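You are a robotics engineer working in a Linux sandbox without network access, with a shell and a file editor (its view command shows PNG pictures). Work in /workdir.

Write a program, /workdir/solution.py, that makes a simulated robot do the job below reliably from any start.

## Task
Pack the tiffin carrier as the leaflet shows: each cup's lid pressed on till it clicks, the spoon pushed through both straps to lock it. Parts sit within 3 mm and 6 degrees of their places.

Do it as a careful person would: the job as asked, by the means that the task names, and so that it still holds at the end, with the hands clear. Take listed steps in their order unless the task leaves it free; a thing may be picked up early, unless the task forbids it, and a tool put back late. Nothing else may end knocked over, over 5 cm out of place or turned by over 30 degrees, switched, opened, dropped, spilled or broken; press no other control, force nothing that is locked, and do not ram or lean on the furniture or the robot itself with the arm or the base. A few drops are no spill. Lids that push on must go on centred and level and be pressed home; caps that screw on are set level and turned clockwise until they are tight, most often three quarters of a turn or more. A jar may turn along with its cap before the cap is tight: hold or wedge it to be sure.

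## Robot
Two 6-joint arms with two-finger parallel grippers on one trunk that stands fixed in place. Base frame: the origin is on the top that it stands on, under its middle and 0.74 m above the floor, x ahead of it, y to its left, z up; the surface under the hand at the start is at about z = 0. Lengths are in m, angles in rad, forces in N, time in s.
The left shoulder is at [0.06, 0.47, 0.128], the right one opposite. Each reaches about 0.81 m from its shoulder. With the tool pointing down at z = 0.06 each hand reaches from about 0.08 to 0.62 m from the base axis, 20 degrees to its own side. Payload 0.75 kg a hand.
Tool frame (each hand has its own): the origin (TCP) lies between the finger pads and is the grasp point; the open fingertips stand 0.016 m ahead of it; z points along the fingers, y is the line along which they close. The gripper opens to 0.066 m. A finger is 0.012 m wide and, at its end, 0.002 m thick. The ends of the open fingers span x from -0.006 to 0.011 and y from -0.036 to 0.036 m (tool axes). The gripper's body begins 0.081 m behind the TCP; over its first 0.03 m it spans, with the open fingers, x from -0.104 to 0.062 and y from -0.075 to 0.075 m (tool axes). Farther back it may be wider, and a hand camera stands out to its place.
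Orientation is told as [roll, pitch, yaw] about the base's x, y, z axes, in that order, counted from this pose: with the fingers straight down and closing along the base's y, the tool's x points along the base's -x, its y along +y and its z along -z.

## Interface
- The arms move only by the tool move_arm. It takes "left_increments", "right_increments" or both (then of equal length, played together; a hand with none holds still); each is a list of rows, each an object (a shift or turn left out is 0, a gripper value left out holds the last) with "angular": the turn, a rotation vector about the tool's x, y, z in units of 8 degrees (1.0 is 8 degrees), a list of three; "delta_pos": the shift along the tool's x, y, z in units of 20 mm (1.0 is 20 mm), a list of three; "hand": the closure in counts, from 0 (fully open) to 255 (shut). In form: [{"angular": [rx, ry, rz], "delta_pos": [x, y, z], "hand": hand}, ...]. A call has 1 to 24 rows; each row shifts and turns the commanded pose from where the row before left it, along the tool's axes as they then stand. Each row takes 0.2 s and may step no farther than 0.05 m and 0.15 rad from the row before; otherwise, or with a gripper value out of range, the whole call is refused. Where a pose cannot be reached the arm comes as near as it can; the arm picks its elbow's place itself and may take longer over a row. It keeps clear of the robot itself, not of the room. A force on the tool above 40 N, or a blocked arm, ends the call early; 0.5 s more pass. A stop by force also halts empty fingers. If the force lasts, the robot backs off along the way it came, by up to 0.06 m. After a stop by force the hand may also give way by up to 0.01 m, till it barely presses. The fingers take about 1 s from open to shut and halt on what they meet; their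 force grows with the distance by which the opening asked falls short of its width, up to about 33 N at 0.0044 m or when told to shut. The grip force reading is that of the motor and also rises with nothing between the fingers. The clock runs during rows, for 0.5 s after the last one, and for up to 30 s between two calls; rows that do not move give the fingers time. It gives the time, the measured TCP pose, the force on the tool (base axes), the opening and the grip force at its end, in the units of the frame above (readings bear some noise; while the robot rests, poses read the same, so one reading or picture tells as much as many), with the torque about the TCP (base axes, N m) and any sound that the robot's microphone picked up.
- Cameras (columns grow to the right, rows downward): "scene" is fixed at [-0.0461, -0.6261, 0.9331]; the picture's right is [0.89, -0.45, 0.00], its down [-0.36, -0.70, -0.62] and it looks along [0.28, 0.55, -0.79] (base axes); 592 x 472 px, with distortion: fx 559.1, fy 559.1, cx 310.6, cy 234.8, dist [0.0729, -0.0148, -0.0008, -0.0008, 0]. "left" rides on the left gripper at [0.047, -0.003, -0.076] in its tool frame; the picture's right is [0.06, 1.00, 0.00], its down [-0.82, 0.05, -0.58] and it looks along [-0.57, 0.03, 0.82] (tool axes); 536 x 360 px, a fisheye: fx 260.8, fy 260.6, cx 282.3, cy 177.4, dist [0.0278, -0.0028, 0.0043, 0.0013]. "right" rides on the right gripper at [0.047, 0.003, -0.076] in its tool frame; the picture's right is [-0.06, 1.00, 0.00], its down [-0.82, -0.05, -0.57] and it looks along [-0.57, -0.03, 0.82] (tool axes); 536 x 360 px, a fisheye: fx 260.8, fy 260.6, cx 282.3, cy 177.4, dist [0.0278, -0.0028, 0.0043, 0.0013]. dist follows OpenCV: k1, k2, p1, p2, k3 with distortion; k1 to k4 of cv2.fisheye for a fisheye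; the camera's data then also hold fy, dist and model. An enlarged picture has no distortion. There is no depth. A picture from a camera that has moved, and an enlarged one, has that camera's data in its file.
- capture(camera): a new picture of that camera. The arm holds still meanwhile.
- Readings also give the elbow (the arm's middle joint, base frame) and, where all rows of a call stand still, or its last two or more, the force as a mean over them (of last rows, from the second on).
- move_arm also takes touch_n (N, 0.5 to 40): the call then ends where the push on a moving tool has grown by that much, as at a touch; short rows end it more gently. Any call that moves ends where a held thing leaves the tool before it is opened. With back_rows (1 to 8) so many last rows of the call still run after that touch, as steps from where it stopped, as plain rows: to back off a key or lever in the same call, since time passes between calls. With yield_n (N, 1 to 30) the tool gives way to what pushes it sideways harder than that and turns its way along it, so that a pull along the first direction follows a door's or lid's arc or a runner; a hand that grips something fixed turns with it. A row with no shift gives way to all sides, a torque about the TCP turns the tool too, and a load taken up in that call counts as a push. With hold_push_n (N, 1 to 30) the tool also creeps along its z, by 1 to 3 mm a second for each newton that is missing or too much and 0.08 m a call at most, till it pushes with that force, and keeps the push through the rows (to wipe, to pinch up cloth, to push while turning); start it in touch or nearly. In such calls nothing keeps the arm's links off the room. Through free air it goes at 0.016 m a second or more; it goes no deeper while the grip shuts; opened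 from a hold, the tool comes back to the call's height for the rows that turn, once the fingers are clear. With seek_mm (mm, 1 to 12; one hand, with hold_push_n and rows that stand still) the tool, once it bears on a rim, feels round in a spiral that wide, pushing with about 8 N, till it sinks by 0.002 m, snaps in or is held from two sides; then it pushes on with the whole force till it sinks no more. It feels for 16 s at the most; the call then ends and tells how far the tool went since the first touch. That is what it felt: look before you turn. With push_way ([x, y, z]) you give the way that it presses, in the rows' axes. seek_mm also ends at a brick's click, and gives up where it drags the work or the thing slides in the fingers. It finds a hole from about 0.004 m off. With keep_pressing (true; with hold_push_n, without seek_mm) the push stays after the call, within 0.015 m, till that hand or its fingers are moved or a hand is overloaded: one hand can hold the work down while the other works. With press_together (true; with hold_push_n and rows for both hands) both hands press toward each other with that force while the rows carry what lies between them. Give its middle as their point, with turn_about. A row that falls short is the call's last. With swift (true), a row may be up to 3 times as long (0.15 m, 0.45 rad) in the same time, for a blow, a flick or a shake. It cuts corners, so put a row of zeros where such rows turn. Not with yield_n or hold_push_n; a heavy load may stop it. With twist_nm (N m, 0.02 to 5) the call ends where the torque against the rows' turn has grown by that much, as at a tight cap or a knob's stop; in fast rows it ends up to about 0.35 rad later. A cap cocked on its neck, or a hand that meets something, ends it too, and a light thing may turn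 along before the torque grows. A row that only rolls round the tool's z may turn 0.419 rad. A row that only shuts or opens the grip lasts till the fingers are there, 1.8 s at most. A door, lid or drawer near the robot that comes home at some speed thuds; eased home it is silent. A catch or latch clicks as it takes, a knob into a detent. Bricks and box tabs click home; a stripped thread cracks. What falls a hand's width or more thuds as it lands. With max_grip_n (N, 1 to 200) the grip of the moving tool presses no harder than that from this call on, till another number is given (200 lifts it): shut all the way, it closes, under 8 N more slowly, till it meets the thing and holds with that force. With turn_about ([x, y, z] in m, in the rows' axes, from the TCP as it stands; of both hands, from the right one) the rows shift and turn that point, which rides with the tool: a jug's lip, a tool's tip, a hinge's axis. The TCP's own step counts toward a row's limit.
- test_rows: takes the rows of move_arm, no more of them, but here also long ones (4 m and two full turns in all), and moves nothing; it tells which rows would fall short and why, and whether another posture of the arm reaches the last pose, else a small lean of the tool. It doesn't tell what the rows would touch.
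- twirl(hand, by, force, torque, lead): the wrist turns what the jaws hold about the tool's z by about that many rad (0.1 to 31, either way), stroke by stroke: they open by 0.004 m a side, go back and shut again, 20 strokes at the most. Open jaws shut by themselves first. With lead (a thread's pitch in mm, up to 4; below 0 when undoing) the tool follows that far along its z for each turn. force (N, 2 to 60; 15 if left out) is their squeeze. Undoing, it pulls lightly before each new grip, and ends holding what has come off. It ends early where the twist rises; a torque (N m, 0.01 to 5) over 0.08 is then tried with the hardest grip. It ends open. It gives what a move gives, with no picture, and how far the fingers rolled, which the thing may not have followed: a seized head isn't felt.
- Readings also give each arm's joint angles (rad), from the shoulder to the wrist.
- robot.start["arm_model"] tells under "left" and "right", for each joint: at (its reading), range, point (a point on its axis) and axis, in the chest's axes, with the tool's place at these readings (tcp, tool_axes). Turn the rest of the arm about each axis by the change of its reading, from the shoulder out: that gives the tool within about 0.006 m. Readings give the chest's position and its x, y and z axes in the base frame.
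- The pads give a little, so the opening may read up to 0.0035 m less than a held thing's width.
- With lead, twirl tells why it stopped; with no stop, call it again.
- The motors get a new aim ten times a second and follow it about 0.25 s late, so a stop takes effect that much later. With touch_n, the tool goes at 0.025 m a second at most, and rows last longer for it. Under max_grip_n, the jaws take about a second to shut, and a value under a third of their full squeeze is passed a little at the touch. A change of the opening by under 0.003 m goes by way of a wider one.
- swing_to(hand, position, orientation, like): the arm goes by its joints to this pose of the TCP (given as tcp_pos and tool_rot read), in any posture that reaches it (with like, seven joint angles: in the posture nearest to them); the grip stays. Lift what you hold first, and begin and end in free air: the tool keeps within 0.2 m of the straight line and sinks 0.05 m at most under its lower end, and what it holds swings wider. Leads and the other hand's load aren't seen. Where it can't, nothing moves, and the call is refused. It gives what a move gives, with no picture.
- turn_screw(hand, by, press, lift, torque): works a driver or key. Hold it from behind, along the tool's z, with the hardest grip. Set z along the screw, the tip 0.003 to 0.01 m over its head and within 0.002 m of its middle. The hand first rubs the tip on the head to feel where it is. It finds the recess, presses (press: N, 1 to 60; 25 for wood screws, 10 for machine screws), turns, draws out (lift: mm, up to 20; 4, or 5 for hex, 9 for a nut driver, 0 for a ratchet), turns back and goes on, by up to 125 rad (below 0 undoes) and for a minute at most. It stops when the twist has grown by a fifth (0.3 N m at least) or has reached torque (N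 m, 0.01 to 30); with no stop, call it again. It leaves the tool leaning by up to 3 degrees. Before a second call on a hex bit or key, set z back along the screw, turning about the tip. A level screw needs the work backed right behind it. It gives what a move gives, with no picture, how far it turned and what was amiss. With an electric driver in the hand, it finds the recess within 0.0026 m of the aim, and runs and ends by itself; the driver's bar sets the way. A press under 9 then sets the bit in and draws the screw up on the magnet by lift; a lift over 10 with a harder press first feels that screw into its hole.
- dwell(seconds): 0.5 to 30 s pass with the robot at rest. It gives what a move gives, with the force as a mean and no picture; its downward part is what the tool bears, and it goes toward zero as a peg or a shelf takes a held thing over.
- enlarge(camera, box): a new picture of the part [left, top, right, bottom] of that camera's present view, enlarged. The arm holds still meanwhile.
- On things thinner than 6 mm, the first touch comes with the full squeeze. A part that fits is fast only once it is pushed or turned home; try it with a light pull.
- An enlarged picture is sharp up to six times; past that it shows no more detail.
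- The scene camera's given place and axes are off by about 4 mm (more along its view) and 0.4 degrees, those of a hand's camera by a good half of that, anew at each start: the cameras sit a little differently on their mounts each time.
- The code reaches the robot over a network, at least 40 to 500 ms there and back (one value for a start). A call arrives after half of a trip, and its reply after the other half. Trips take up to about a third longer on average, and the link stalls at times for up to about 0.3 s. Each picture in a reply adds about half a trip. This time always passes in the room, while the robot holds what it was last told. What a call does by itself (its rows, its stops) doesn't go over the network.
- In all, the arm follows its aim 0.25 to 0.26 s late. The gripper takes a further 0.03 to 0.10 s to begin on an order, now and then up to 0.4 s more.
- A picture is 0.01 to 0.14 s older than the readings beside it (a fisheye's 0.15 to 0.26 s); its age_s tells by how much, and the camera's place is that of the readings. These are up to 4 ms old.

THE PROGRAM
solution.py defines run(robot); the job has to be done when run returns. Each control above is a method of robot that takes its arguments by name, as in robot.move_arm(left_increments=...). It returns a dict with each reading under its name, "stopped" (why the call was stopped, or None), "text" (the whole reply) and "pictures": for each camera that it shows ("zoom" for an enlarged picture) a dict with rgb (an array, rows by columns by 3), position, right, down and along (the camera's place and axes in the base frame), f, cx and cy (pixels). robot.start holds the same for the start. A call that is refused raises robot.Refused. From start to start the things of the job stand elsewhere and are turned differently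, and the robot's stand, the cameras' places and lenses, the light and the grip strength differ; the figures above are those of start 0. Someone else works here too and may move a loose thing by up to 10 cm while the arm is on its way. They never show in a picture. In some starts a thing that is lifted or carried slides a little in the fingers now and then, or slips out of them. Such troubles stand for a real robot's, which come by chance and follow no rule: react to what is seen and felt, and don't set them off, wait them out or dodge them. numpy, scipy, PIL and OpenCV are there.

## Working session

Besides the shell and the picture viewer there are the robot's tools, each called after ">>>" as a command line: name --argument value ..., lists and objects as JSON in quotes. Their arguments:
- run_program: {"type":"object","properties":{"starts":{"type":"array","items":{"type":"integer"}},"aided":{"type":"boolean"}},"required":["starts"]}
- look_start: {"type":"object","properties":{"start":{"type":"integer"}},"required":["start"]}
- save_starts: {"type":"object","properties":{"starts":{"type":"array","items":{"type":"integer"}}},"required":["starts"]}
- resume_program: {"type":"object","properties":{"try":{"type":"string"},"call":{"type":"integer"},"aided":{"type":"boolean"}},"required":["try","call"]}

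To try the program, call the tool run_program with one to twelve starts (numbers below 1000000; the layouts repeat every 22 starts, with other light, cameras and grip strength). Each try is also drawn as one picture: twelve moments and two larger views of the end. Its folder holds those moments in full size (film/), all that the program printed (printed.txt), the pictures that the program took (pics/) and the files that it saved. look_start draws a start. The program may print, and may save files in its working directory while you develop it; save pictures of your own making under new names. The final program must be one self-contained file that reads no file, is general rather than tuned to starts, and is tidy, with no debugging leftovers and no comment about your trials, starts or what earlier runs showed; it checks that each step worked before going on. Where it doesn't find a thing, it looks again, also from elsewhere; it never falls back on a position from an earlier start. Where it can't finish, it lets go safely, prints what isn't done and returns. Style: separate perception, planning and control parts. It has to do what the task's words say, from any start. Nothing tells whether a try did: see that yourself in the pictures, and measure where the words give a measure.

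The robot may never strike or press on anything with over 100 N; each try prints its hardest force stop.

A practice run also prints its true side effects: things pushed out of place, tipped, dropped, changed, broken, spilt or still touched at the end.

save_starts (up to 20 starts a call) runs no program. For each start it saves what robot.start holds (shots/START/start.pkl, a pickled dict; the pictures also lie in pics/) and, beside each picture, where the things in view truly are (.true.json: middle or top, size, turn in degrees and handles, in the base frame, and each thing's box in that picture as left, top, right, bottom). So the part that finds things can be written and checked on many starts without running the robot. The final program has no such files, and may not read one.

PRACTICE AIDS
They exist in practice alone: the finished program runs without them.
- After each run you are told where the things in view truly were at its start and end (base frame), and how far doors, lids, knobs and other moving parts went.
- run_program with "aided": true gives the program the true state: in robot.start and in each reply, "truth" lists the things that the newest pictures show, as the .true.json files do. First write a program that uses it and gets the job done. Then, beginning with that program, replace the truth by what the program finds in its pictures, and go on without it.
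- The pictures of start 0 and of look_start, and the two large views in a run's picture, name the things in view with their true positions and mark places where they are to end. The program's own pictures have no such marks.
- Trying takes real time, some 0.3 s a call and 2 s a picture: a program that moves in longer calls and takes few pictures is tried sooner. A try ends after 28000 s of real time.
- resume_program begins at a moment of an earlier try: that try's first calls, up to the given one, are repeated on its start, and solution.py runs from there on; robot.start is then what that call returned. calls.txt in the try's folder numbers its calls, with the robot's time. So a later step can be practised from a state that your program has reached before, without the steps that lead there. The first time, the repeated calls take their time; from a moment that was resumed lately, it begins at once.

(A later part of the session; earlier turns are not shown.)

```bash
cd /workdir && cat src/30_vision.py src/40_world.py
```

```text
# ======================================================================================
# Perception: pictures and their edges
# ======================================================================================

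def camera_pose(data):
    u, _, v = np.linalg.svd(np.array([data["right"], data["down"], data["along"]], float).T)
    return pose(data["position"], u @ v)


class Lens:
    """Maps between camera axes and pixels."""

    def __init__(self, data):
        self.focal = np.array([data["f"], data.get("fy", data["f"])])
        self.centre = np.array([data["cx"], data["cy"]]) - 0.5
        self.size = np.array(data["rgb"].shape[1::-1])
        self.model = data.get("model")
        self.dist = np.array(data.get("dist", np.zeros(5)), float)

    def project(self, points):
        k = self.dist
        if self.model == "fisheye":
            radius = norm(points[..., :2]) + 1e-12
            angle = np.arctan2(radius, points[..., 2])
            a2 = np.minimum(angle ** 2, 2.5)
            gain = angle * (1 + a2 * (k[0] + a2 * (k[1] + a2 * (k[2] + a2 * k[3])))) / radius
            return points[..., :2] * gain[..., None] * self.focal + self.centre
        flat = points[..., :2] / np.maximum(points[..., 2:], 1e-3)
        if self.model:
            r2 = np.minimum((flat ** 2).sum(axis=-1, keepdims=True), 1.0)
            skew = k[[3, 2]]
            gain = 1 + r2 * (k[0] + r2 * (k[1] + r2 * k[4])) + 2 * (flat @ skew)[..., None]
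            flat = flat * gain + r2 * skew
        return flat * self.focal + self.centre

    def rays(self, pixels):
        flat = ((np.asarray(pixels, float) - self.centre) / self.focal)[:, None]
        if self.model:
            undistort = cv2.fisheye.undistortPoints if self.model == "fisheye" else cv2.undistortPoints
            flat = undistort(flat, np.eye(3), self.dist)
        return np.c_[flat[:, 0], np.ones(len(flat))]

    def shows(self, pixels, border=4):
        inside = ((pixels > border) & (pixels < self.size - 1 - border)).all(axis=-1)
        if self.model == "fisheye":
            inside &= norm((pixels - self.centre) / self.focal) < 1.08
        return inside


def sample(image, pixels):
    """Bilinear values of an image at a list of pixels."""
    pixels = np.clip(pixels, 0, np.array(image.shape[1::-1]) - 1.001)
    (u, v), (a, b) = pixels.astype(int).T, (pixels % 1).T
    return ((image[v, u].T * (1 - a) + image[v, u + 1].T * a) * (1 - b)
            + (image[v + 1, u].T * (1 - a) + image[v + 1, u + 1].T * a) * b).T


class Picture:
    """A picture from the named camera, with its edge points, their normals and weights."""

    def __init__(self, data, camera):
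        self.camera, self.rgb = camera, data["rgb"]
        self.lens, self.read_pose = Lens(data), camera_pose(data)
        smooth = cv2.GaussianBlur(self.rgb.astype(np.float32), (0, 0), 0.9)
        gx, gy = cv2.Scharr(smooth, -1, 1, 0) / 32, cv2.Scharr(smooth, -1, 0, 1) / 32
        xx, xy, yy = ((a * b).sum(axis=2) for a, b in ((gx, gx), (gx, gy), (gy, gy)))
        slope = np.sqrt((xx + yy + np.hypot(xx - yy, 2 * xy)) / 2)
        grain = max(0.3, np.percentile(slope[slope > 0][::7], 35))
        rows, columns = np.nonzero(slope > 2 * grain)
        angles = np.arctan2(2 * xy[rows, columns], (xx - yy)[rows, columns]) / 2
        spots, normals = np.c_[columns, rows], np.c_[np.cos(angles), np.sin(angles)]
        here = slope[rows, columns]
        far_back, back, ahead, far_ahead = (sample(slope, spots + normals * d) for d in (-3, -1, 1, 3))
        weights = np.minimum(1, (here - np.minimum(far_back, far_ahead)) / (4 * grain))
        keep = (here > back) & (here >= ahead) & (weights > 0.35)
        offsets = (ahead - back)[keep] / (2 * (2 * here - ahead - back)[keep])
        self.normals, self.weights = normals[keep], weights[keep]
        self.spots = spots[keep] + self.normals * offsets[:, None]
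        self.tree = cKDTree(self.spots)


def mosaic(tiles):
    """One picture made of enlarged parts of the same view."""
    focal = min(tile["f"] for tile in tiles)
    lenses = [Lens(tile) for tile in tiles]
    low = np.min([-lens.centre / lens.focal for lens in lenses], axis=0) * focal
    high = np.max([(lens.size - lens.centre) / lens.focal for lens in lenses], axis=0) * focal
    size = tuple((high - low).astype(int).tolist())
    total, weight = 0, 1e-6
    for tile, lens in zip(tiles, lenses):
        scale = focal / tile["f"]
        warp = np.c_[np.eye(2) * scale, -low - lens.centre * scale]
        ramps = [np.clip(np.minimum(np.arange(n), np.arange(n)[::-1]) - 2, 0, 30) for n in lens.size]
        share = cv2.warpAffine(np.outer(ramps[1], ramps[0]).astype(np.float32), warp, size)[..., None]
        total = total + share * cv2.warpAffine(tile["rgb"], warp, size, flags=cv2.INTER_CUBIC)
        weight = weight + share
    return {**tiles[0], "rgb": (total / weight).round().astype(np.uint8),
            "f": focal, "cx": 0.5 - low[0], "cy": 0.5 - low[1]}


class EdgeMap:
    """A grid that tells how well an edge of each direction is borne out at each place."""

    BINS = 12

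    def __init__(self, spots, normals, weights, low, high, cell):
        self.low, self.cell = low, cell
        self.size = np.maximum(2, ((high - low) / cell).astype(int) + 2)
        inside = np.flatnonzero(((spots > low) & (spots < high)).all(axis=1))
        inside = inside[np.argsort(weights[inside])]
        u, v = ((spots[inside] - low) / cell + 0.5).astype(int).T
        grid = np.zeros((self.BINS, self.size[1], self.size[0]), np.float32)
        grid[self.bin_of(normals[inside]), v, u] = weights[inside]
        self.grid = np.maximum(grid, 0.7 * np.maximum(np.roll(grid, 1, 0), np.roll(grid, -1, 0)))
        for layer in self.grid:
            layer[:] = np.minimum(1, 2.1 * cv2.GaussianBlur(layer, (0, 0), 0.9))
            layer -= 0.7 * cv2.blur(layer, (13, 13))
            layer[[0, -1]] = layer[:, [0, -1]] = 0

    def bin_of(self, normals):
        turns = np.arctan2(normals[..., 1], normals[..., 0]) / np.pi
        return np.rint(turns * self.BINS).astype(int) % self.BINS

    def support(self, spots, normals):
        cells = np.clip(((spots - self.low) / self.cell + 0.5).astype(np.int32), 0, self.size - 1)
        return self.grid[self.bin_of(normals), cells[..., 1], cells[..., 0]]

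    def sweep(self, offsets, normals):
        """The mean support of a flat template, for its origin in every cell."""
        total = np.zeros(self.grid.shape[1:], np.float32)
        height, width = total.shape
        for (u, v), k in zip(np.rint(offsets / self.cell).astype(int), self.bin_of(normals)):
            if abs(u) < width and abs(v) < height:
                total[max(0, -v):height - max(0, v), max(0, -u):width - max(0, u)] += \
                    self.grid[k, max(0, v):height + min(0, v), max(0, u):width + min(0, u)]
        return total / len(offsets)


# ======================================================================================
# Perception: fitting outlines
# ======================================================================================

def unscreened(samples, picture, camera, screens):
    """The samples that the picture shows past the screens: shapes with their poses and margins."""
    samples = samples[picture.lens.shows(picture.lens.project(carry(inverse(camera), samples[:, 0])))]
    for screen, where, margin in screens:
        if len(samples):
            back = inverse(where)
            samples = samples[~screen.hides(carry(back, camera[:3, 3]), carry(back, samples[:, 0]), margin)]
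    return samples


def visible_outline(shape, place, picture, camera, screens):
    """The edge samples of a placed shape that the picture shows, and their share of its outline."""
    eye = carry(inverse(place), camera[:3, 3])
    pixel = max(norm(eye - shape.centre), 0.05) / picture.lens.focal[0]
    samples = shape.outline(eye, np.clip(4 * pixel, 2 * MM, 5 * MM), pixel < 0.65 * MM)
    samples = samples @ place[:3, :3].T
    samples[:, 0] += place[:3, 3]
    shown = unscreened(samples, picture, camera, screens)
    return shown, len(shown) / max(1, len(samples))


class Fit:
    """Finds the delta, about an origin, that lays edge samples onto a picture's edges.

    `quality` is the share of samples that met an edge. `rows @ delta = values` is what
    the picture says, scaled to unit noise.
    """

    def __init__(self, picture, camera, samples, origin, doubt):
        self.picture, self.view = picture, inverse(camera)
        self.samples, self.origin = samples, origin
        self.doubt = doubt + spread(0.05, 0.05, 0.02, 0.02)
        self.pixel = np.median(norm(samples[:, 0] - camera[:3, 3])) / picture.lens.focal[0]
        self.tolerance = np.hypot(0.6, 0.25 * MM / self.pixel)
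        self.delta = np.zeros(6)
        self.search()
        self.refine()

    def projection(self, delta):
        """Pixels, outward normals and the pixels' derivatives by the delta."""
        def project(points):
            return self.picture.lens.project(carry(self.view, points))
        rot = rot_of(delta[3:])
        arms = (self.samples[:, 0] - self.origin) @ rot.T
        points = self.origin + delta[:3] + arms
        pixels = project(points)
        by_shift = np.stack([project(points + e * 1e-6) - pixels for e in np.eye(3)], axis=2) / 1e-6
        tangents = np.einsum("nij,nj->ni", by_shift, self.samples[:, 1] @ rot.T)
        outward = np.einsum("nij,nj->ni", by_shift, self.samples[:, 2:].sum(axis=1) @ rot.T)
        normals = unit(tangents[:, ::-1] * [1, -1])
        normals *= np.where((normals * outward).sum(axis=1) < 0, -1, 1)[:, None]
        return pixels, normals, np.concatenate([by_shift, np.cross(arms[:, None], by_shift)], axis=2)

    def search(self):
        """Tries deltas drawn from the doubt, narrowing down on ever finer edge maps."""
        random = np.random.default_rng(0)
        root = np.linalg.cholesky(self.doubt)
        some = random.permutation(len(self.samples))[:220]
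        pixels, normals, slopes = (a[some] for a in self.projection(self.delta))
        across = np.einsum("ni,nij->nj", normals, slopes) @ root
        powers, axes = np.linalg.eigh(across.T @ across / len(across))
        reach = np.sqrt(np.maximum(powers, 1e-9))
        if reach[-1] < 0.7 * self.tolerance:
            return
        root = root @ axes
        low = np.maximum(pixels.min(axis=0) - 6 * reach[-1] - 12, -12)
        high = np.minimum(pixels.max(axis=0) + 6 * reach[-1] + 12, self.picture.lens.size + 12)
        finest = 1.5 * self.tolerance
        cell, best = max(finest, reach[-1] / 4), np.zeros(6)
        trials = np.r_[[best], 1.4 * random.normal(size=(1500, 6))]
        for _ in range(8):
            edges = EdgeMap(self.picture.spots, self.picture.normals, self.picture.weights, low, high, cell)
            for width in (1.0, 0.5):
                moved = pixels + ((trials - best) @ (slopes @ root).reshape(-1, 6).T).reshape(len(trials), -1, 2)
                scores = edges.support(moved, normals).mean(axis=1) - 0.004 * (trials ** 2).sum(axis=1)
                elite = trials[np.argsort(-scores)[:24]]
                steps = random.normal(size=(480, 6)) * np.minimum(0.6, width * cell / reach)
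                trials = np.r_[elite, np.repeat(elite, 20, axis=0) + steps]
            best = trials[0]
            self.delta = root @ best
            if cell <= finest:
                break
            cell = max(finest, cell / 1.7)
            pixels, normals, slopes = (a[some] for a in self.projection(self.delta))

    def offsets(self, pixels, normals, window):
        """The distance along each normal to the nearest edge of like direction, or inf."""
        picture = self.picture
        gaps, found = picture.tree.query(pixels, k=8, distance_upper_bound=window + 0.7)
        found = np.minimum(found, len(picture.spots) - 1)
        alike = abs(np.einsum("nkj,nj->nk", picture.normals[found], normals)) > 0.92
        costs = np.where(alike, gaps + 2 * self.tolerance * (1 - picture.weights[found]), np.inf)
        chosen = found[np.arange(len(found)), costs.argmin(axis=1)]
        along = ((picture.spots[chosen] - pixels) * normals).sum(axis=1)
        return np.where(np.isfinite(costs.min(axis=1)), along, np.inf), picture.weights[chosen]

    def refine(self):
        """Robust least squares, with the outline's apparent swelling as a seventh unknown."""
        prior = np.zeros((7, 7))
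        prior[:6, :6] = np.linalg.inv(self.doubt)
        prior[6, 6] = (0.5 * self.tolerance) ** -2
        state = np.r_[self.delta, 0]
        for window in np.array([4, 3, 3, 2.5, 2.5]) * self.tolerance:
            pixels, normals, slopes = self.projection(state[:6])
            offsets, strengths = self.offsets(pixels + normals * state[6], normals, window)
            met = np.isfinite(offsets)
            design = np.c_[np.einsum("ni,nij->nj", normals, slopes), np.ones(len(met))][met]
            weights = strengths[met] / (self.tolerance ** 2 + offsets[met] ** 2) / (1 + met.sum() / 80)
            information = design.T @ (design * weights[:, None])
            pull = design.T @ (weights * offsets[met]) + information @ state
            state = np.linalg.solve(information + prior, pull)
        self.delta = state[:6]
        self.hits = (abs(offsets) < 1.6 * self.tolerance) * np.minimum(1, 1.5 * strengths)
        self.quality = self.hits.mean()
        coupling = information[:6, 6] / (information[6, 6] + prior[6, 6])
        powers, axes = np.linalg.eigh(information[:6, :6] - np.outer(coupling, information[6, :6]))
        roots = np.sqrt(np.maximum(powers, 1e-3))
        self.rows = axes.T * roots[:, None]
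        self.values = axes.T @ (pull[:6] - coupling * pull[6]) / roots


# ======================================================================================
# Perception: the world model
# ======================================================================================

STILL = spread(0, 0, 0, 0)


class Thing:
    """A part or a camera, with its pose relative to its bearer: a limb, a thing or none."""

    def __init__(self, kind, local, bearer=None):
        self.kind, self.shape = kind, SHAPES.get(kind)
        self.local, self.bearer = local, bearer

    def pose(self):
        return base_of(self.bearer) @ self.local

    def goes_with(self, other):
        return other in (self, self.bearer) or isinstance(self.bearer, Thing) and self.bearer.goes_with(other)

    def correct(self, change):
        self.local = nudged(self.local, change)


def base_of(bearer):
    return np.eye(4) if bearer is None else bearer.pose()


def axes_of(bearer):
    """Turns a delta from the bearer's axes into the base's."""
    return np.kron(np.eye(2), base_of(bearer)[:3, :3])


class World:
    """A Kalman filter over the poses of things and cameras and the errors of the limbs.

    A thing that has gone missing stays among the things, as an obstacle, until it is found.
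    """

    def __init__(self, start):
        self.things, self.slots, self.doubt = [], {}, np.zeros((0, 0))
        self.limbs = {name: self.enrol(Limb(name, start), Limb.DOUBT) for name in HANDS}
        self.clutter, self.ground = [], ConvexHull([*ring(0.05), self.limbs["left"].shoulder[:2, 3]])
        self.cameras = {}
        for name, data in start["pictures"].items():
            limb = self.limbs.get(name)
            camera = Thing("camera", inverse(base_of(limb)) @ camera_pose(data), limb)
            doubt = spread(2.3, 2.8, 0.25, 0.25) if limb else spread(5, 6, 0.45, 0.45)
            self.cameras[name] = self.enrol(camera, doubt)
        self.missing = [self.enrol(Thing(kind, pose()), np.zeros((6, 6)))
                        for kind, count in KIT.items() for _ in range(count)]

    def enrol(self, item, doubt):
        slot = self.slots[item] = slice(len(self.doubt), len(self.doubt) + len(doubt))
        self.doubt = np.pad(self.doubt, (0, len(doubt)))
        self.doubt[slot, slot] = doubt
        return item

    def known(self):
        return [thing for thing in self.things if not any(map(thing.goes_with, self.missing))]

    def loose(self, kind):
        return [thing for thing in self.known() if thing.kind == kind and thing.bearer is None]

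    def lose(self, thing):
        """Takes it that the thing is no longer where it was; if it was carried, it has fallen."""
        self.hand_over(thing, None)
        thing.local = levelled(thing.local, 0)
        self.missing.append(thing)

    def find(self, thing, place, doubt):
        """Takes a missing thing to be at this place, whatever was known of it before."""
        slot = self.slots[thing]
        self.doubt[slot] = self.doubt[:, slot] = 0
        self.doubt[slot, slot] = doubt
        thing.bearer, thing.local = None, place
        self.missing.remove(thing)
        self.ground = ConvexHull(np.r_[self.ground.points, carry(place, thing.shape.skin[::12])[:, :2]])
        if thing not in self.things:
            self.things.append(thing)
            if thing.kind == "spoon":
                self.note(SPOON_REST, levelled(place, 0))

    def note(self, shape, place):
        """Keeps an obstacle in mind that is no part of the job."""
        self.clutter = [(other, where) for other, where in self.clutter
                        if other is not shape or norm(where[:3, 3] - place[:3, 3]) > 25 * MM] + [(shape, place)]

    def held_by(self, limb):
        return next((thing for thing in self.things if thing.bearer is limb), None)

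    def slopes(self, item, origin):
        """How the item's delta about this origin depends on the state."""
        if item is None:
            return np.zeros((6, len(self.doubt)))
        is_limb = isinstance(item, Limb)
        result = self.slopes(None if is_limb else item.bearer, origin)
        own = item.sensitivity() if is_limb else axes_of(item.bearer)
        result[:, self.slots[item]] = lever(origin - item.pose()[:3, 3]) @ own
        return result

    def surprise(self, rows, values, noise):
        return values @ np.linalg.solve(rows @ self.doubt @ rows.T + noise, values)

    def update(self, rows, values, noise):
        shared = rows @ self.doubt
        gain = np.linalg.solve(shared @ rows.T + noise, shared).T
        lessened = self.doubt - gain @ shared
        self.doubt = (lessened + lessened.T) / 2
        for item, slot in self.slots.items():
            item.correct(gain[slot] @ values)

    def loosen(self, thing, doubt):
        """Allows that the thing has moved on its bearer."""
        axes, slot = axes_of(thing.bearer), self.slots[thing]
        self.doubt[slot, slot] += axes.T @ doubt @ axes

    def unsettle(self, limb, angles):
        """Allows that the joints' offsets have changed by about these angles."""
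        index = self.slots[limb].start + np.arange(6)
        self.doubt[index, index] += np.square(angles)

    def pin(self, thing, place, doubt, reference=None):
        """Takes in that the thing stands at this place, as seen from the reference."""
        origin = thing.pose()[:3, 3]
        rows = self.slopes(thing, origin) - self.slopes(reference, origin)
        self.update(rows, difference(place, thing.pose()), doubt)

    def hand_over(self, thing, bearer):
        place = thing.pose()
        change = np.eye(len(self.doubt))
        change[self.slots[thing]] = axes_of(bearer).T @ (self.slopes(thing, place[:3, 3])
                                                         - self.slopes(bearer, place[:3, 3]))
        self.doubt = change @ self.doubt @ change.T
        thing.bearer, thing.local = bearer, inverse(base_of(bearer)) @ place

    def fixtures(self):
        return [(HEAD_POLE, pose())] + [limb.base() for limb in self.limbs.values()] + self.clutter


class Eyes:
    """Takes pictures and corrects the world model by them."""

    def __init__(self, robot, world):
        self.robot, self.world = robot, world
        self.scene_lens = Lens(robot.start["pictures"]["scene"])

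    def hand_picture(self, limb):
        picture = Picture(self.robot.capture(camera=limb.name)["pictures"][limb.name], limb.name)
        start = self.robot.start
        mount = inverse(Limb(limb.name, start).pose()) @ camera_pose(start["pictures"][limb.name])
        limb.read_pose(picture.read_pose @ inverse(mount))
        return picture

    def scene_tile(self, centre, width):
        size = self.scene_lens.size
        half = size / size[0] * np.clip(width, size[0] / 6, size[0]) / 2
        centre = np.clip(centre, half, size - half)
        corners = np.r_[centre - half, centre + half].round().astype(int)
        return self.robot.enlarge(camera="scene", box=corners.tolist())["pictures"]["zoom"]

    def scene_picture(self, *things, margin=0.03):
        """An enlarged view of these things."""
        lens, view = self.scene_lens, inverse(self.world.cameras["scene"].pose())
        points = np.concatenate([carry(view @ thing.pose(), thing.shape.skin) for thing in things])
        pixels = lens.project(points)
        extent = np.ptp(pixels, axis=0) + 2 * margin * lens.focal / points[:, 2].mean()
        centre = (pixels.min(axis=0) + pixels.max(axis=0)) / 2
        return Picture(self.scene_tile(centre, (extent / lens.size).max() * lens.size[0]), "scene")

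    def overview(self):
        size = self.scene_lens.size
        return Picture(mosaic([self.scene_tile(size * [u, v], 0.37 * size[0])
                               for u, v in itertools.product((0, 0.5, 1), repeat=2)]), "scene")

    def screens(self, picture, things=(), margin=-0.3 * MM):
        """What may hide these things in the picture."""
        world = self.world
        screens = [(*fixture, 3 * MM) for fixture in world.fixtures()]
        for name, limb in world.limbs.items():
            if name == picture.camera:
                screens += [(*link, 1.2 * MM) for link in limb.shapes() if link[0] is not PALM]
            else:
                screens += [(*link, 3 * MM) for link in limb.shapes()]
        return screens + [(t.shape, t.pose(), margin) for t in world.known() if t not in things]

    def outline(self, picture, thing):
        return visible_outline(thing.shape, thing.pose(), picture, self.world.cameras[picture.camera].pose(),
                               self.screens(picture, [thing]))

    def match(self, picture, anchor, samples, slack):
        """Fits edge samples that go with the anchor, which may have moved within the slack."""
        world, camera = self.world, self.world.cameras[picture.camera]
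        origin = samples[:, 0].mean(axis=0)
        slopes = world.slopes(anchor, origin) - world.slopes(camera, origin)
        shift = lever(origin - base_of(anchor)[:3, 3])
        return Fit(picture, camera.pose(), samples, origin,
                   slopes @ world.doubt @ slopes.T + shift @ slack @ shift.T)

    def reading(self, fit, anchor, blur=STILL):
        """Rows, values and noise for the filter; the blur is what the samples' own errors leave open."""
        camera = self.world.cameras[fit.picture.camera]
        slopes = self.world.slopes(anchor, fit.origin) - self.world.slopes(camera, fit.origin)
        floor = np.hypot(0.2, 0.4 * fit.pixel / MM)
        noise = np.eye(6) + fit.rows @ (blur + spread(floor, floor, 0.25, 0.2)) @ fit.rows.T
        return fit.rows @ slopes, fit.values, noise

    def measure(self, picture, thing, *slacks):
        """Corrects the pose of a thing, which is seen with all that it bears.

        It may have moved within the slacks; the wider ones are tried while the fit is poor.
        Tells whether it is there, or None if the picture cannot show that.
        """
        outlines = [self.outline(picture, part) for part in self.world.things if part.goes_with(thing)]
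        samples = np.concatenate([outline for outline, _ in outlines])
        if len(samples) < 16 or max(share for _, share in outlines) < 0.15:
            return None
        fit, allowed = self.match(picture, thing, samples, STILL), slacks[0] if slacks else STILL
        for rank, slack in enumerate(slacks):
            wider = self.match(picture, thing, samples, slack)
            if wider.quality > (max(fit.quality + 0.08, 0.5) if rank else fit.quality + 0.03):
                fit, allowed = wider, slack
            if fit.quality > 0.6:
                break
        if fit.quality < 0.42:
            return False
        reading, before = self.reading(fit, thing), thing.pose()
        if self.world.surprise(*reading) > 14:
            self.world.loosen(thing, allowed)
        if self.world.surprise(*reading) > 60:
            return False
        self.world.update(*reading)
        if len(slacks) > 1 and deviation(thing.pose(), before, thing.shape.skin).max() > 10 * MM:
            self.world.loosen(thing, slacks[0])
            return self.measure(picture, thing)
        return True

    def calibrate(self, limb):
        """Takes a picture with a hand's camera and corrects that limb and the things around it."""
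        picture = self.hand_picture(limb)
        self.check_mount(picture)
        self.align(picture)
        return picture

    def align(self, picture):
        """Finds where a hand's camera is from all the things that are roughly known."""
        limb = self.world.limbs[picture.camera]
        samples = np.concatenate([self.outline(picture, thing)[0] for thing in self.world.known()
                                  if not thing.goes_with(limb)] + [np.zeros((0, 4, 3))])
        if len(samples) > 30:
            fit = self.match(picture, None, samples, spread(2, 2, 0.1, 0.1))
            reading = self.reading(fit, None, spread(2, 2, 0.5, 0.5))
            if fit.quality > 0.3 and self.world.surprise(*reading) < 30:
                self.world.update(*reading)

    def check_mount(self, picture):
        """Finds how a hand's camera sits from the fingers that it shows."""
        limb, camera = self.world.limbs[picture.camera], self.world.cameras[picture.camera]
        samples = np.concatenate([visible_outline(*finger, picture, camera.pose(), [])[0]
                                  for finger in limb.shapes()[3:]])
        blur = spread(0.2, 0.3, 0.3, 0.3)
        fit = self.match(picture, limb, samples, blur)
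        reading = self.reading(fit, limb, blur)
        if fit.quality > 0.5 and self.world.surprise(*reading) < 30:
            self.world.update(*reading)
```

```bash
cd /workdir && cat src/50_finder.py src/55_tracker.py
```

```text
# ======================================================================================
# Perception: finding things whose place is not known
#
# A thing's level edges at a few heights are swept over the picture's edges as seen from
# above. Each peak is then tested by its colour and by a fit of the whole outline.
# ======================================================================================

Sighting = namedtuple("Sighting", "score kind place fit")
TABLE = np.array([[-0.15, -0.7], [0.95, 1.0]])
RIMS = {"frame": [9.3, 5.2], "rice tier": [62], "empty tier": [62], "pickle cup": [32],
        "chutney cup": [32], "lid": [8.8], "cover": [9], "spoon": [0], "leaflet": [0, 260]}
SWEPT_YAWS = {"spoon": np.arange(0, 360, 4) * DEG, "leaflet": np.arange(-40, 40, 1) * DEG}
FACES = {"rice tier": (45, 55), "empty tier": (45, 55), "pickle cup": (25, 24), "chutney cup": (25, 24),
         "lid": (22, 9), "cover": (55, 9), "frame": (55, 5)}


def peaks(scores, distance, count):
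    """The columns and rows of the highest local maxima."""
    highest = cv2.dilate(scores, np.ones((2 * distance + 1,) * 2))
    rows, columns = np.nonzero((scores >= highest) & (scores > 0.08))
    return np.c_[columns, rows][np.argsort(-scores[rows, columns])[:count]]


def disc(radius, height, least=0.0):
    """Points spread evenly over a level disc, or over its outer part."""
    share = np.linspace(least, 1, 90) ** 0.5
    angles = 2.4 * np.arange(90)
    return np.c_[radius * share * np.cos(angles), radius * share * np.sin(angles), 0 * share + height] * MM


class Search:
    """Looks for the missing things in one picture."""

    def __init__(self, eyes, picture):
        self.eyes, self.world, self.picture = eyes, eyes.world, picture
        self.camera = self.world.cameras[picture.camera].pose()

    def run(self, floor=0):
        """Takes in the best sightings first; each of them then hides the edges that it explains."""
        world, readings = self.world, []
        sightings = [self.sighting(kind, place) for kind in sorted({thing.kind for thing in world.missing})
                     for place in self.candidates(kind, floor) if self.has_colour(kind, place)]
        for _, kind, place, _ in sorted((s for s in sightings if s.score > 0), key=lambda s: -s.score):
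            wanted = [thing for thing in world.missing if thing.kind == kind]
            again = wanted and self.has_room(kind, place) and self.verify(kind, place)
            if again and again.score > 0:
                thing = min(wanted, key=lambda t: norm(t.pose()[:3, 3] - place[:3, 3]))
                world.find(thing, place, spread(200, 6 if kind == "spoon" else 0.1, 0.05, 1 if kind in ROUND else 30))
                readings.append(self.eyes.reading(again.fit, thing))
        if readings:
            rows, values, noises = zip(*readings)
            world.update(np.concatenate(rows), np.concatenate(values), block_diag(*noises))

    def check_yaw(self, thing):
        """Corrects the yaw of a known thing whose lugs were mistaken from afar."""
        if thing.kind in SWEPT_YAWS or thing.kind in ROUND or thing.bearer:
            return
        best = self.sighting(thing.kind, thing.pose(), [thing])
        turn = wrapped(2 * yaw_of(inverse(thing.pose()) @ best.place)) / 2
        if abs(turn) > 5 * DEG and best.score > max(0, self.verify(thing.kind, thing.pose(), [thing]).score):
            thing.local = thing.local @ pose(rot=rot_z(turn))
            self.world.loosen(thing, spread(1, 0, 0, 5))

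    def rods(self):
        """The places of the upright blue rods that the picture shows."""
        red, green, blue = np.moveaxis(cv2.GaussianBlur(self.picture.rgb, (0, 0), 1) + 4.0, 2, 0)
        bluish = np.pad((blue > 1.12 * green) & (blue > 1.5 * red), 2).astype(np.float32)
        grid = np.stack(np.meshgrid(*(np.arange(*span, 3 * MM) for span in TABLE.T), 0), axis=-1)[:, :, 0]
        share = np.mean([sample(bluish, self.pixels(grid.reshape(-1, 3) + UP * z) + 2)
                         for z in np.linspace(55, 180, 9) * MM], axis=0).reshape(grid.shape[:2])
        return [pose(grid[v, u]) for u, v in peaks(cv2.GaussianBlur(share, (0, 0), 1), 8, 8) if share[v, u] > 0.7]

    def pixels(self, points):
        return self.picture.lens.project(carry(inverse(self.camera), points))

    def from_above(self, height):
        """The picture's edge points, with normals and weights, as if they all lay at this height."""
        picture, eye = self.picture, self.camera[:3, 3]
        rays = [picture.lens.rays(spots) @ self.camera[:3, :3].T
                for spots in (picture.spots, picture.spots + picture.normals[:, ::-1] * [1, -1])]
        spots, ahead = (eye[:2] + ray[:, :2] * (height - eye[2]) / np.minimum(ray[:, 2:], -1e-3) for ray in rays)
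        return spots, unit(ahead - spots)[:, ::-1] * [1, -1], picture.weights

    def candidates(self, kind, floor):
        shape, yaws = SHAPES[kind], SWEPT_YAWS.get(kind, [0])
        floor += 12 * MM * (kind == "spoon")
        cell = 3.5 * MM if kind in SWEPT_YAWS else max(1.6 * MM, shape.high[1] / 30)
        solids = [s for s in shape.solids if s.drawn and (kind in SWEPT_YAWS or isinstance(s, Tube))]
        samples = np.concatenate([solid.edges(3 * cell) for solid in solids])
        layers = [(EdgeMap(*self.from_above(floor + height * MM), *TABLE, cell),
                   samples[(abs(samples[:, 0, 2] - height * MM) < 1.5 * MM) & (abs(samples[:, 1, 2]) < 0.1)])
                  for height in RIMS[kind]]
        best = best_yaw = 0
        for yaw in yaws:
            turned = [(edges, rim[::1 + len(rim) // 70] @ rot_z(yaw).T) for edges, rim in layers]
            scores = np.mean([edges.sweep(rim[:, 0, :2], np.cross(rim[:, 1], UP)) for edges, rim in turned], axis=0)
            best, best_yaw = np.maximum(best, scores), np.where(scores > best, yaw, best_yaw)
        return [pose([*(TABLE[0] + cell * np.array([u, v])), floor], rot_z(best_yaw[v, u]))
                for u, v in peaks(best, 4, 8 if kind in SWEPT_YAWS else 60 if kind in ROUND else 16)]

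    def colour(self, points):
        """Redness, yellowness and brightness, as logarithms, in the upper middle of their range."""
        points = unscreened(points[:, None], self.picture, self.camera, self.eyes.screens(self.picture))[:, 0]
        if len(points) < 10:
            return np.full(3, np.nan)
        red, green, blue = sample(self.picture.rgb, self.pixels(points)).T + 4
        return np.percentile(np.log([red / green, green / blue, red + green + blue]), 60, axis=1)

    def has_colour(self, kind, place):
        if kind not in FACES:
            return True
        red, yellow, bright = self.colour(carry(place, disc(*FACES[kind])))
        if kind == "pickle cup":
            return red > 0.4
        if kind == "chutney cup":
            return red < 0 and yellow > 0.55
        if kind == "rice tier":
            return -0.05 < red < 0.4 and yellow > 0.28
        grey = abs(red) < 0.2 and yellow < 0.26
        return grey and (kind != "lid" or bright > self.colour(carry(place, disc(55, 0, 0.5)))[2] + 0.15)

    def has_room(self, kind, place):
        core = carry(place, SHAPES[kind].centre + 0.8 * (SHAPES[kind].skin - SHAPES[kind].centre))
        return all(t.shape.gap_to(carry(inverse(t.pose()), core), MM) > 0
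                   for t in self.world.known() if t.bearer is None)

    def sighting(self, kind, place, without=()):
        """The best score and place among the likeliest yaws."""
        return max((self.verify(kind, option, without) for option in self.turns(kind, place)),
                   key=lambda sighting: sighting.score)

    def turns(self, kind, place):
        """The place at the yaws at which the picture best bears out the lugs or straps."""
        picture, shape = self.picture, SHAPES[kind]
        if kind in SWEPT_YAWS or kind in ROUND:
            return [place]
        fittings = [solid for solid in shape.solids if isinstance(solid, Hull)]
        pixel = norm(carry(place, shape.centre) - self.camera[:3, 3]) / picture.lens.focal[0]
        centre, reach = self.pixels(carry(place, shape.centre)), 1.6 * shape.radius / pixel
        edges = EdgeMap(picture.spots, picture.normals, picture.weights, centre - reach, centre + reach,
                        max(1, (2.5 if kind == "frame" else 1.2) * MM / pixel))

        def support(option):
            samples = shape.outline(carry(inverse(option), self.camera[:3, 3]), 3 * MM, False, fittings)
            spots, ahead = (self.pixels(carry(option, samples[:, 0] + samples[:, 1] * d)) for d in (0, MM))
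            return (edges.support(spots, (ahead - spots)[:, ::-1] * [1, -1]) - 0.05).sum()

        options = [place @ pose(rot=rot_z(yaw * DEG)) for yaw in range(0, 180, 3)]
        scores = np.array([support(option) for option in options])
        tops = np.flatnonzero((scores >= np.roll(scores, 1)) & (scores >= np.roll(scores, -1)))
        return [options[k] for k in tops[np.argsort(-scores[tops])[:3]]]

    def verify(self, kind, place, without=()):
        """How well the picture bears out a thing there (above zero if it does), with the fitted place."""
        screens = self.eyes.screens(self.picture, without, margin=2 * MM)
        samples, share = visible_outline(SHAPES[kind], place, self.picture, self.camera, screens)
        if len(samples) < 16 or share < 0.4:
            return Sighting(-1, kind, place, None)
        fit = Fit(self.picture, self.camera, samples, place[:3, 3], spread(3, 0.1, 0.5, 2))
        score = fit.quality - 0.55 - 0.2 * (1 - share)
        return Sighting(score, kind, nudged(place, fit.delta * [1, 1, 0, 0, 0, 1]), fit)


# ======================================================================================
# Perception: keeping track of things that may have moved
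# ======================================================================================

SLID, NUDGED, TIPPED = spread(2, 0.1, 0.1, 0.5), spread(3, 0.1, 0.1, 3), spread(3, 2, 2.5, 3)
SHOVED, MOVED = spread(12, 0.1, 0.1, 8), spread(45, 0.1, 0.1, 15)


def slip_of(thing):
    """How far a held thing may slide and turn between the pads."""
    shift = lever(thing.pose()[:3, 3] - carry(thing.bearer.pose(), PAD)) @ axes_of(thing.bearer)
    return shift @ np.diag(np.square([2 * MM, 0.5 * MM, 2 * MM, 4 * DEG, 4 * DEG, 2.5 * DEG])) @ shift.T


def distance(thing, place):
    return norm(thing.pose()[:2, 3] - place[:2, 3])


class Tracker:
    """Checks that things are where the world model has them."""

    def __init__(self, eyes):
        self.eyes, self.world = eyes, eyes.world
        self.frame = next(thing for thing in self.world.missing if thing.kind == "frame")

    def take_stock(self, picture):
        """Refines the known things by a picture, and finds missing ones in it."""
        for thing in sorted(self.world.known(), key=lambda t: distance(t, picture.read_pose)):
            if thing.bearer is None:
                self.eyes.measure(picture, thing)
        Search(self.eyes, picture).run()

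    def review(self, picture, place, without):
        """Checks the things around a place; one that is not seen counts as moved if it shows up elsewhere."""
        world = self.world
        unseen = [thing for thing in world.known()
                  if thing.bearer is None and thing not in (without, self.frame) and distance(thing, place) < 0.15
                  and self.eyes.measure(picture, thing, NUDGED) is False]
        if unseen:
            world.missing += unseen
            Search(self.eyes, picture).run()
            world.missing = [thing for thing in world.missing if thing not in unseen]

    def recognise(self, picture, thing):
        """Makes sure of a thing that is about to be taken; the scene camera has the second word."""
        eyes = self.eyes
        if not (eyes.measure(picture, thing, NUDGED, SHOVED) or eyes.measure(eyes.scene_picture(thing), thing, NUDGED)):
            self.world.lose(thing)
            raise Setback("it is not where it was")

    def check_frame(self, *pictures):
        """Follows the frame with all that is in it; tells whether it seems to stand upright."""
        world, frame = self.world, self.frame
        before, seen = frame.pose(), []
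        for picture in pictures:
            slacks = [NUDGED] if any(seen) else [NUDGED, TIPPED, SHOVED, MOVED]
            seen.append(self.eyes.measure(picture, frame, *slacks))
        tilt, gone = tilt_of(frame.pose()), False in seen and not any(seen)
        if tilt > 0.2 * DEG:
            world.loosen(frame, TIPPED)
            world.pin(frame, levelled(frame.pose(), 0), spread(50, 0.1, 0.05, 50))
        if gone and not any(thing.bearer is frame for thing in world.things):
            world.lose(frame)
            raise Setback("the frame is not where it was")
        if distance(frame, before) > 15 * MM:
            raise Setback("the frame has been moved")
        return tilt < 1.2 * DEG and not gone

    def neighbours(self, thing, seat):
        """The other parts that sit in the frame at about the seat's height."""
        return [part for part in self.world.things
                if part is not self.frame and part.goes_with(self.frame) and not part.goes_with(thing)
                and part.bearer.kind != "lid" and abs(part.pose()[2, 3] - seat.pose()[2, 3]) < 40 * MM]

    def watch(self, limb, thing, seat):
        """Looks with two cameras at a thing near its seat; tells whether both are seen and in order."""
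        eyes = self.eyes
        near = eyes.hand_picture(limb)
        far = eyes.scene_picture(thing, self.frame) if seat.base else eyes.scene_picture(thing)
        slack = slip_of(thing) if thing.bearer is limb else TIPPED
        seen = eyes.measure(near, thing, slack, 9 * slack)
        steady = seat.base is None or self.check_frame(far, near)
        seen = eyes.measure(far, thing, slack) or seen
        for part, picture in itertools.product(self.neighbours(thing, seat) if seat.base else [], (near, far)):
            eyes.measure(picture, part, SLID)
        return bool(seen and steady)

    def see_off(self, limb, thing, seat):
        """Looks at a thing that was let go; if it stands about level on its support, it does so exactly."""
        world = self.world
        world.loosen(thing, TIPPED / 4)
        for part in [self.frame, *self.neighbours(thing, seat)] if seat.base else []:
            world.loosen(part, SLID / 9)
        if not (self.watch(limb, thing, seat) or self.watch(limb, thing, seat)):
            raise Setback("it is not seen where it was put")
        thing.local = thing.local @ seat.nearest_turn(thing)
        if seat.forces and seat.miss(thing)[1] < 4 * MM:
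            world.pin(thing, seat.pose(), spread(50, 0.3, 0.15, 50), seat.base)
```

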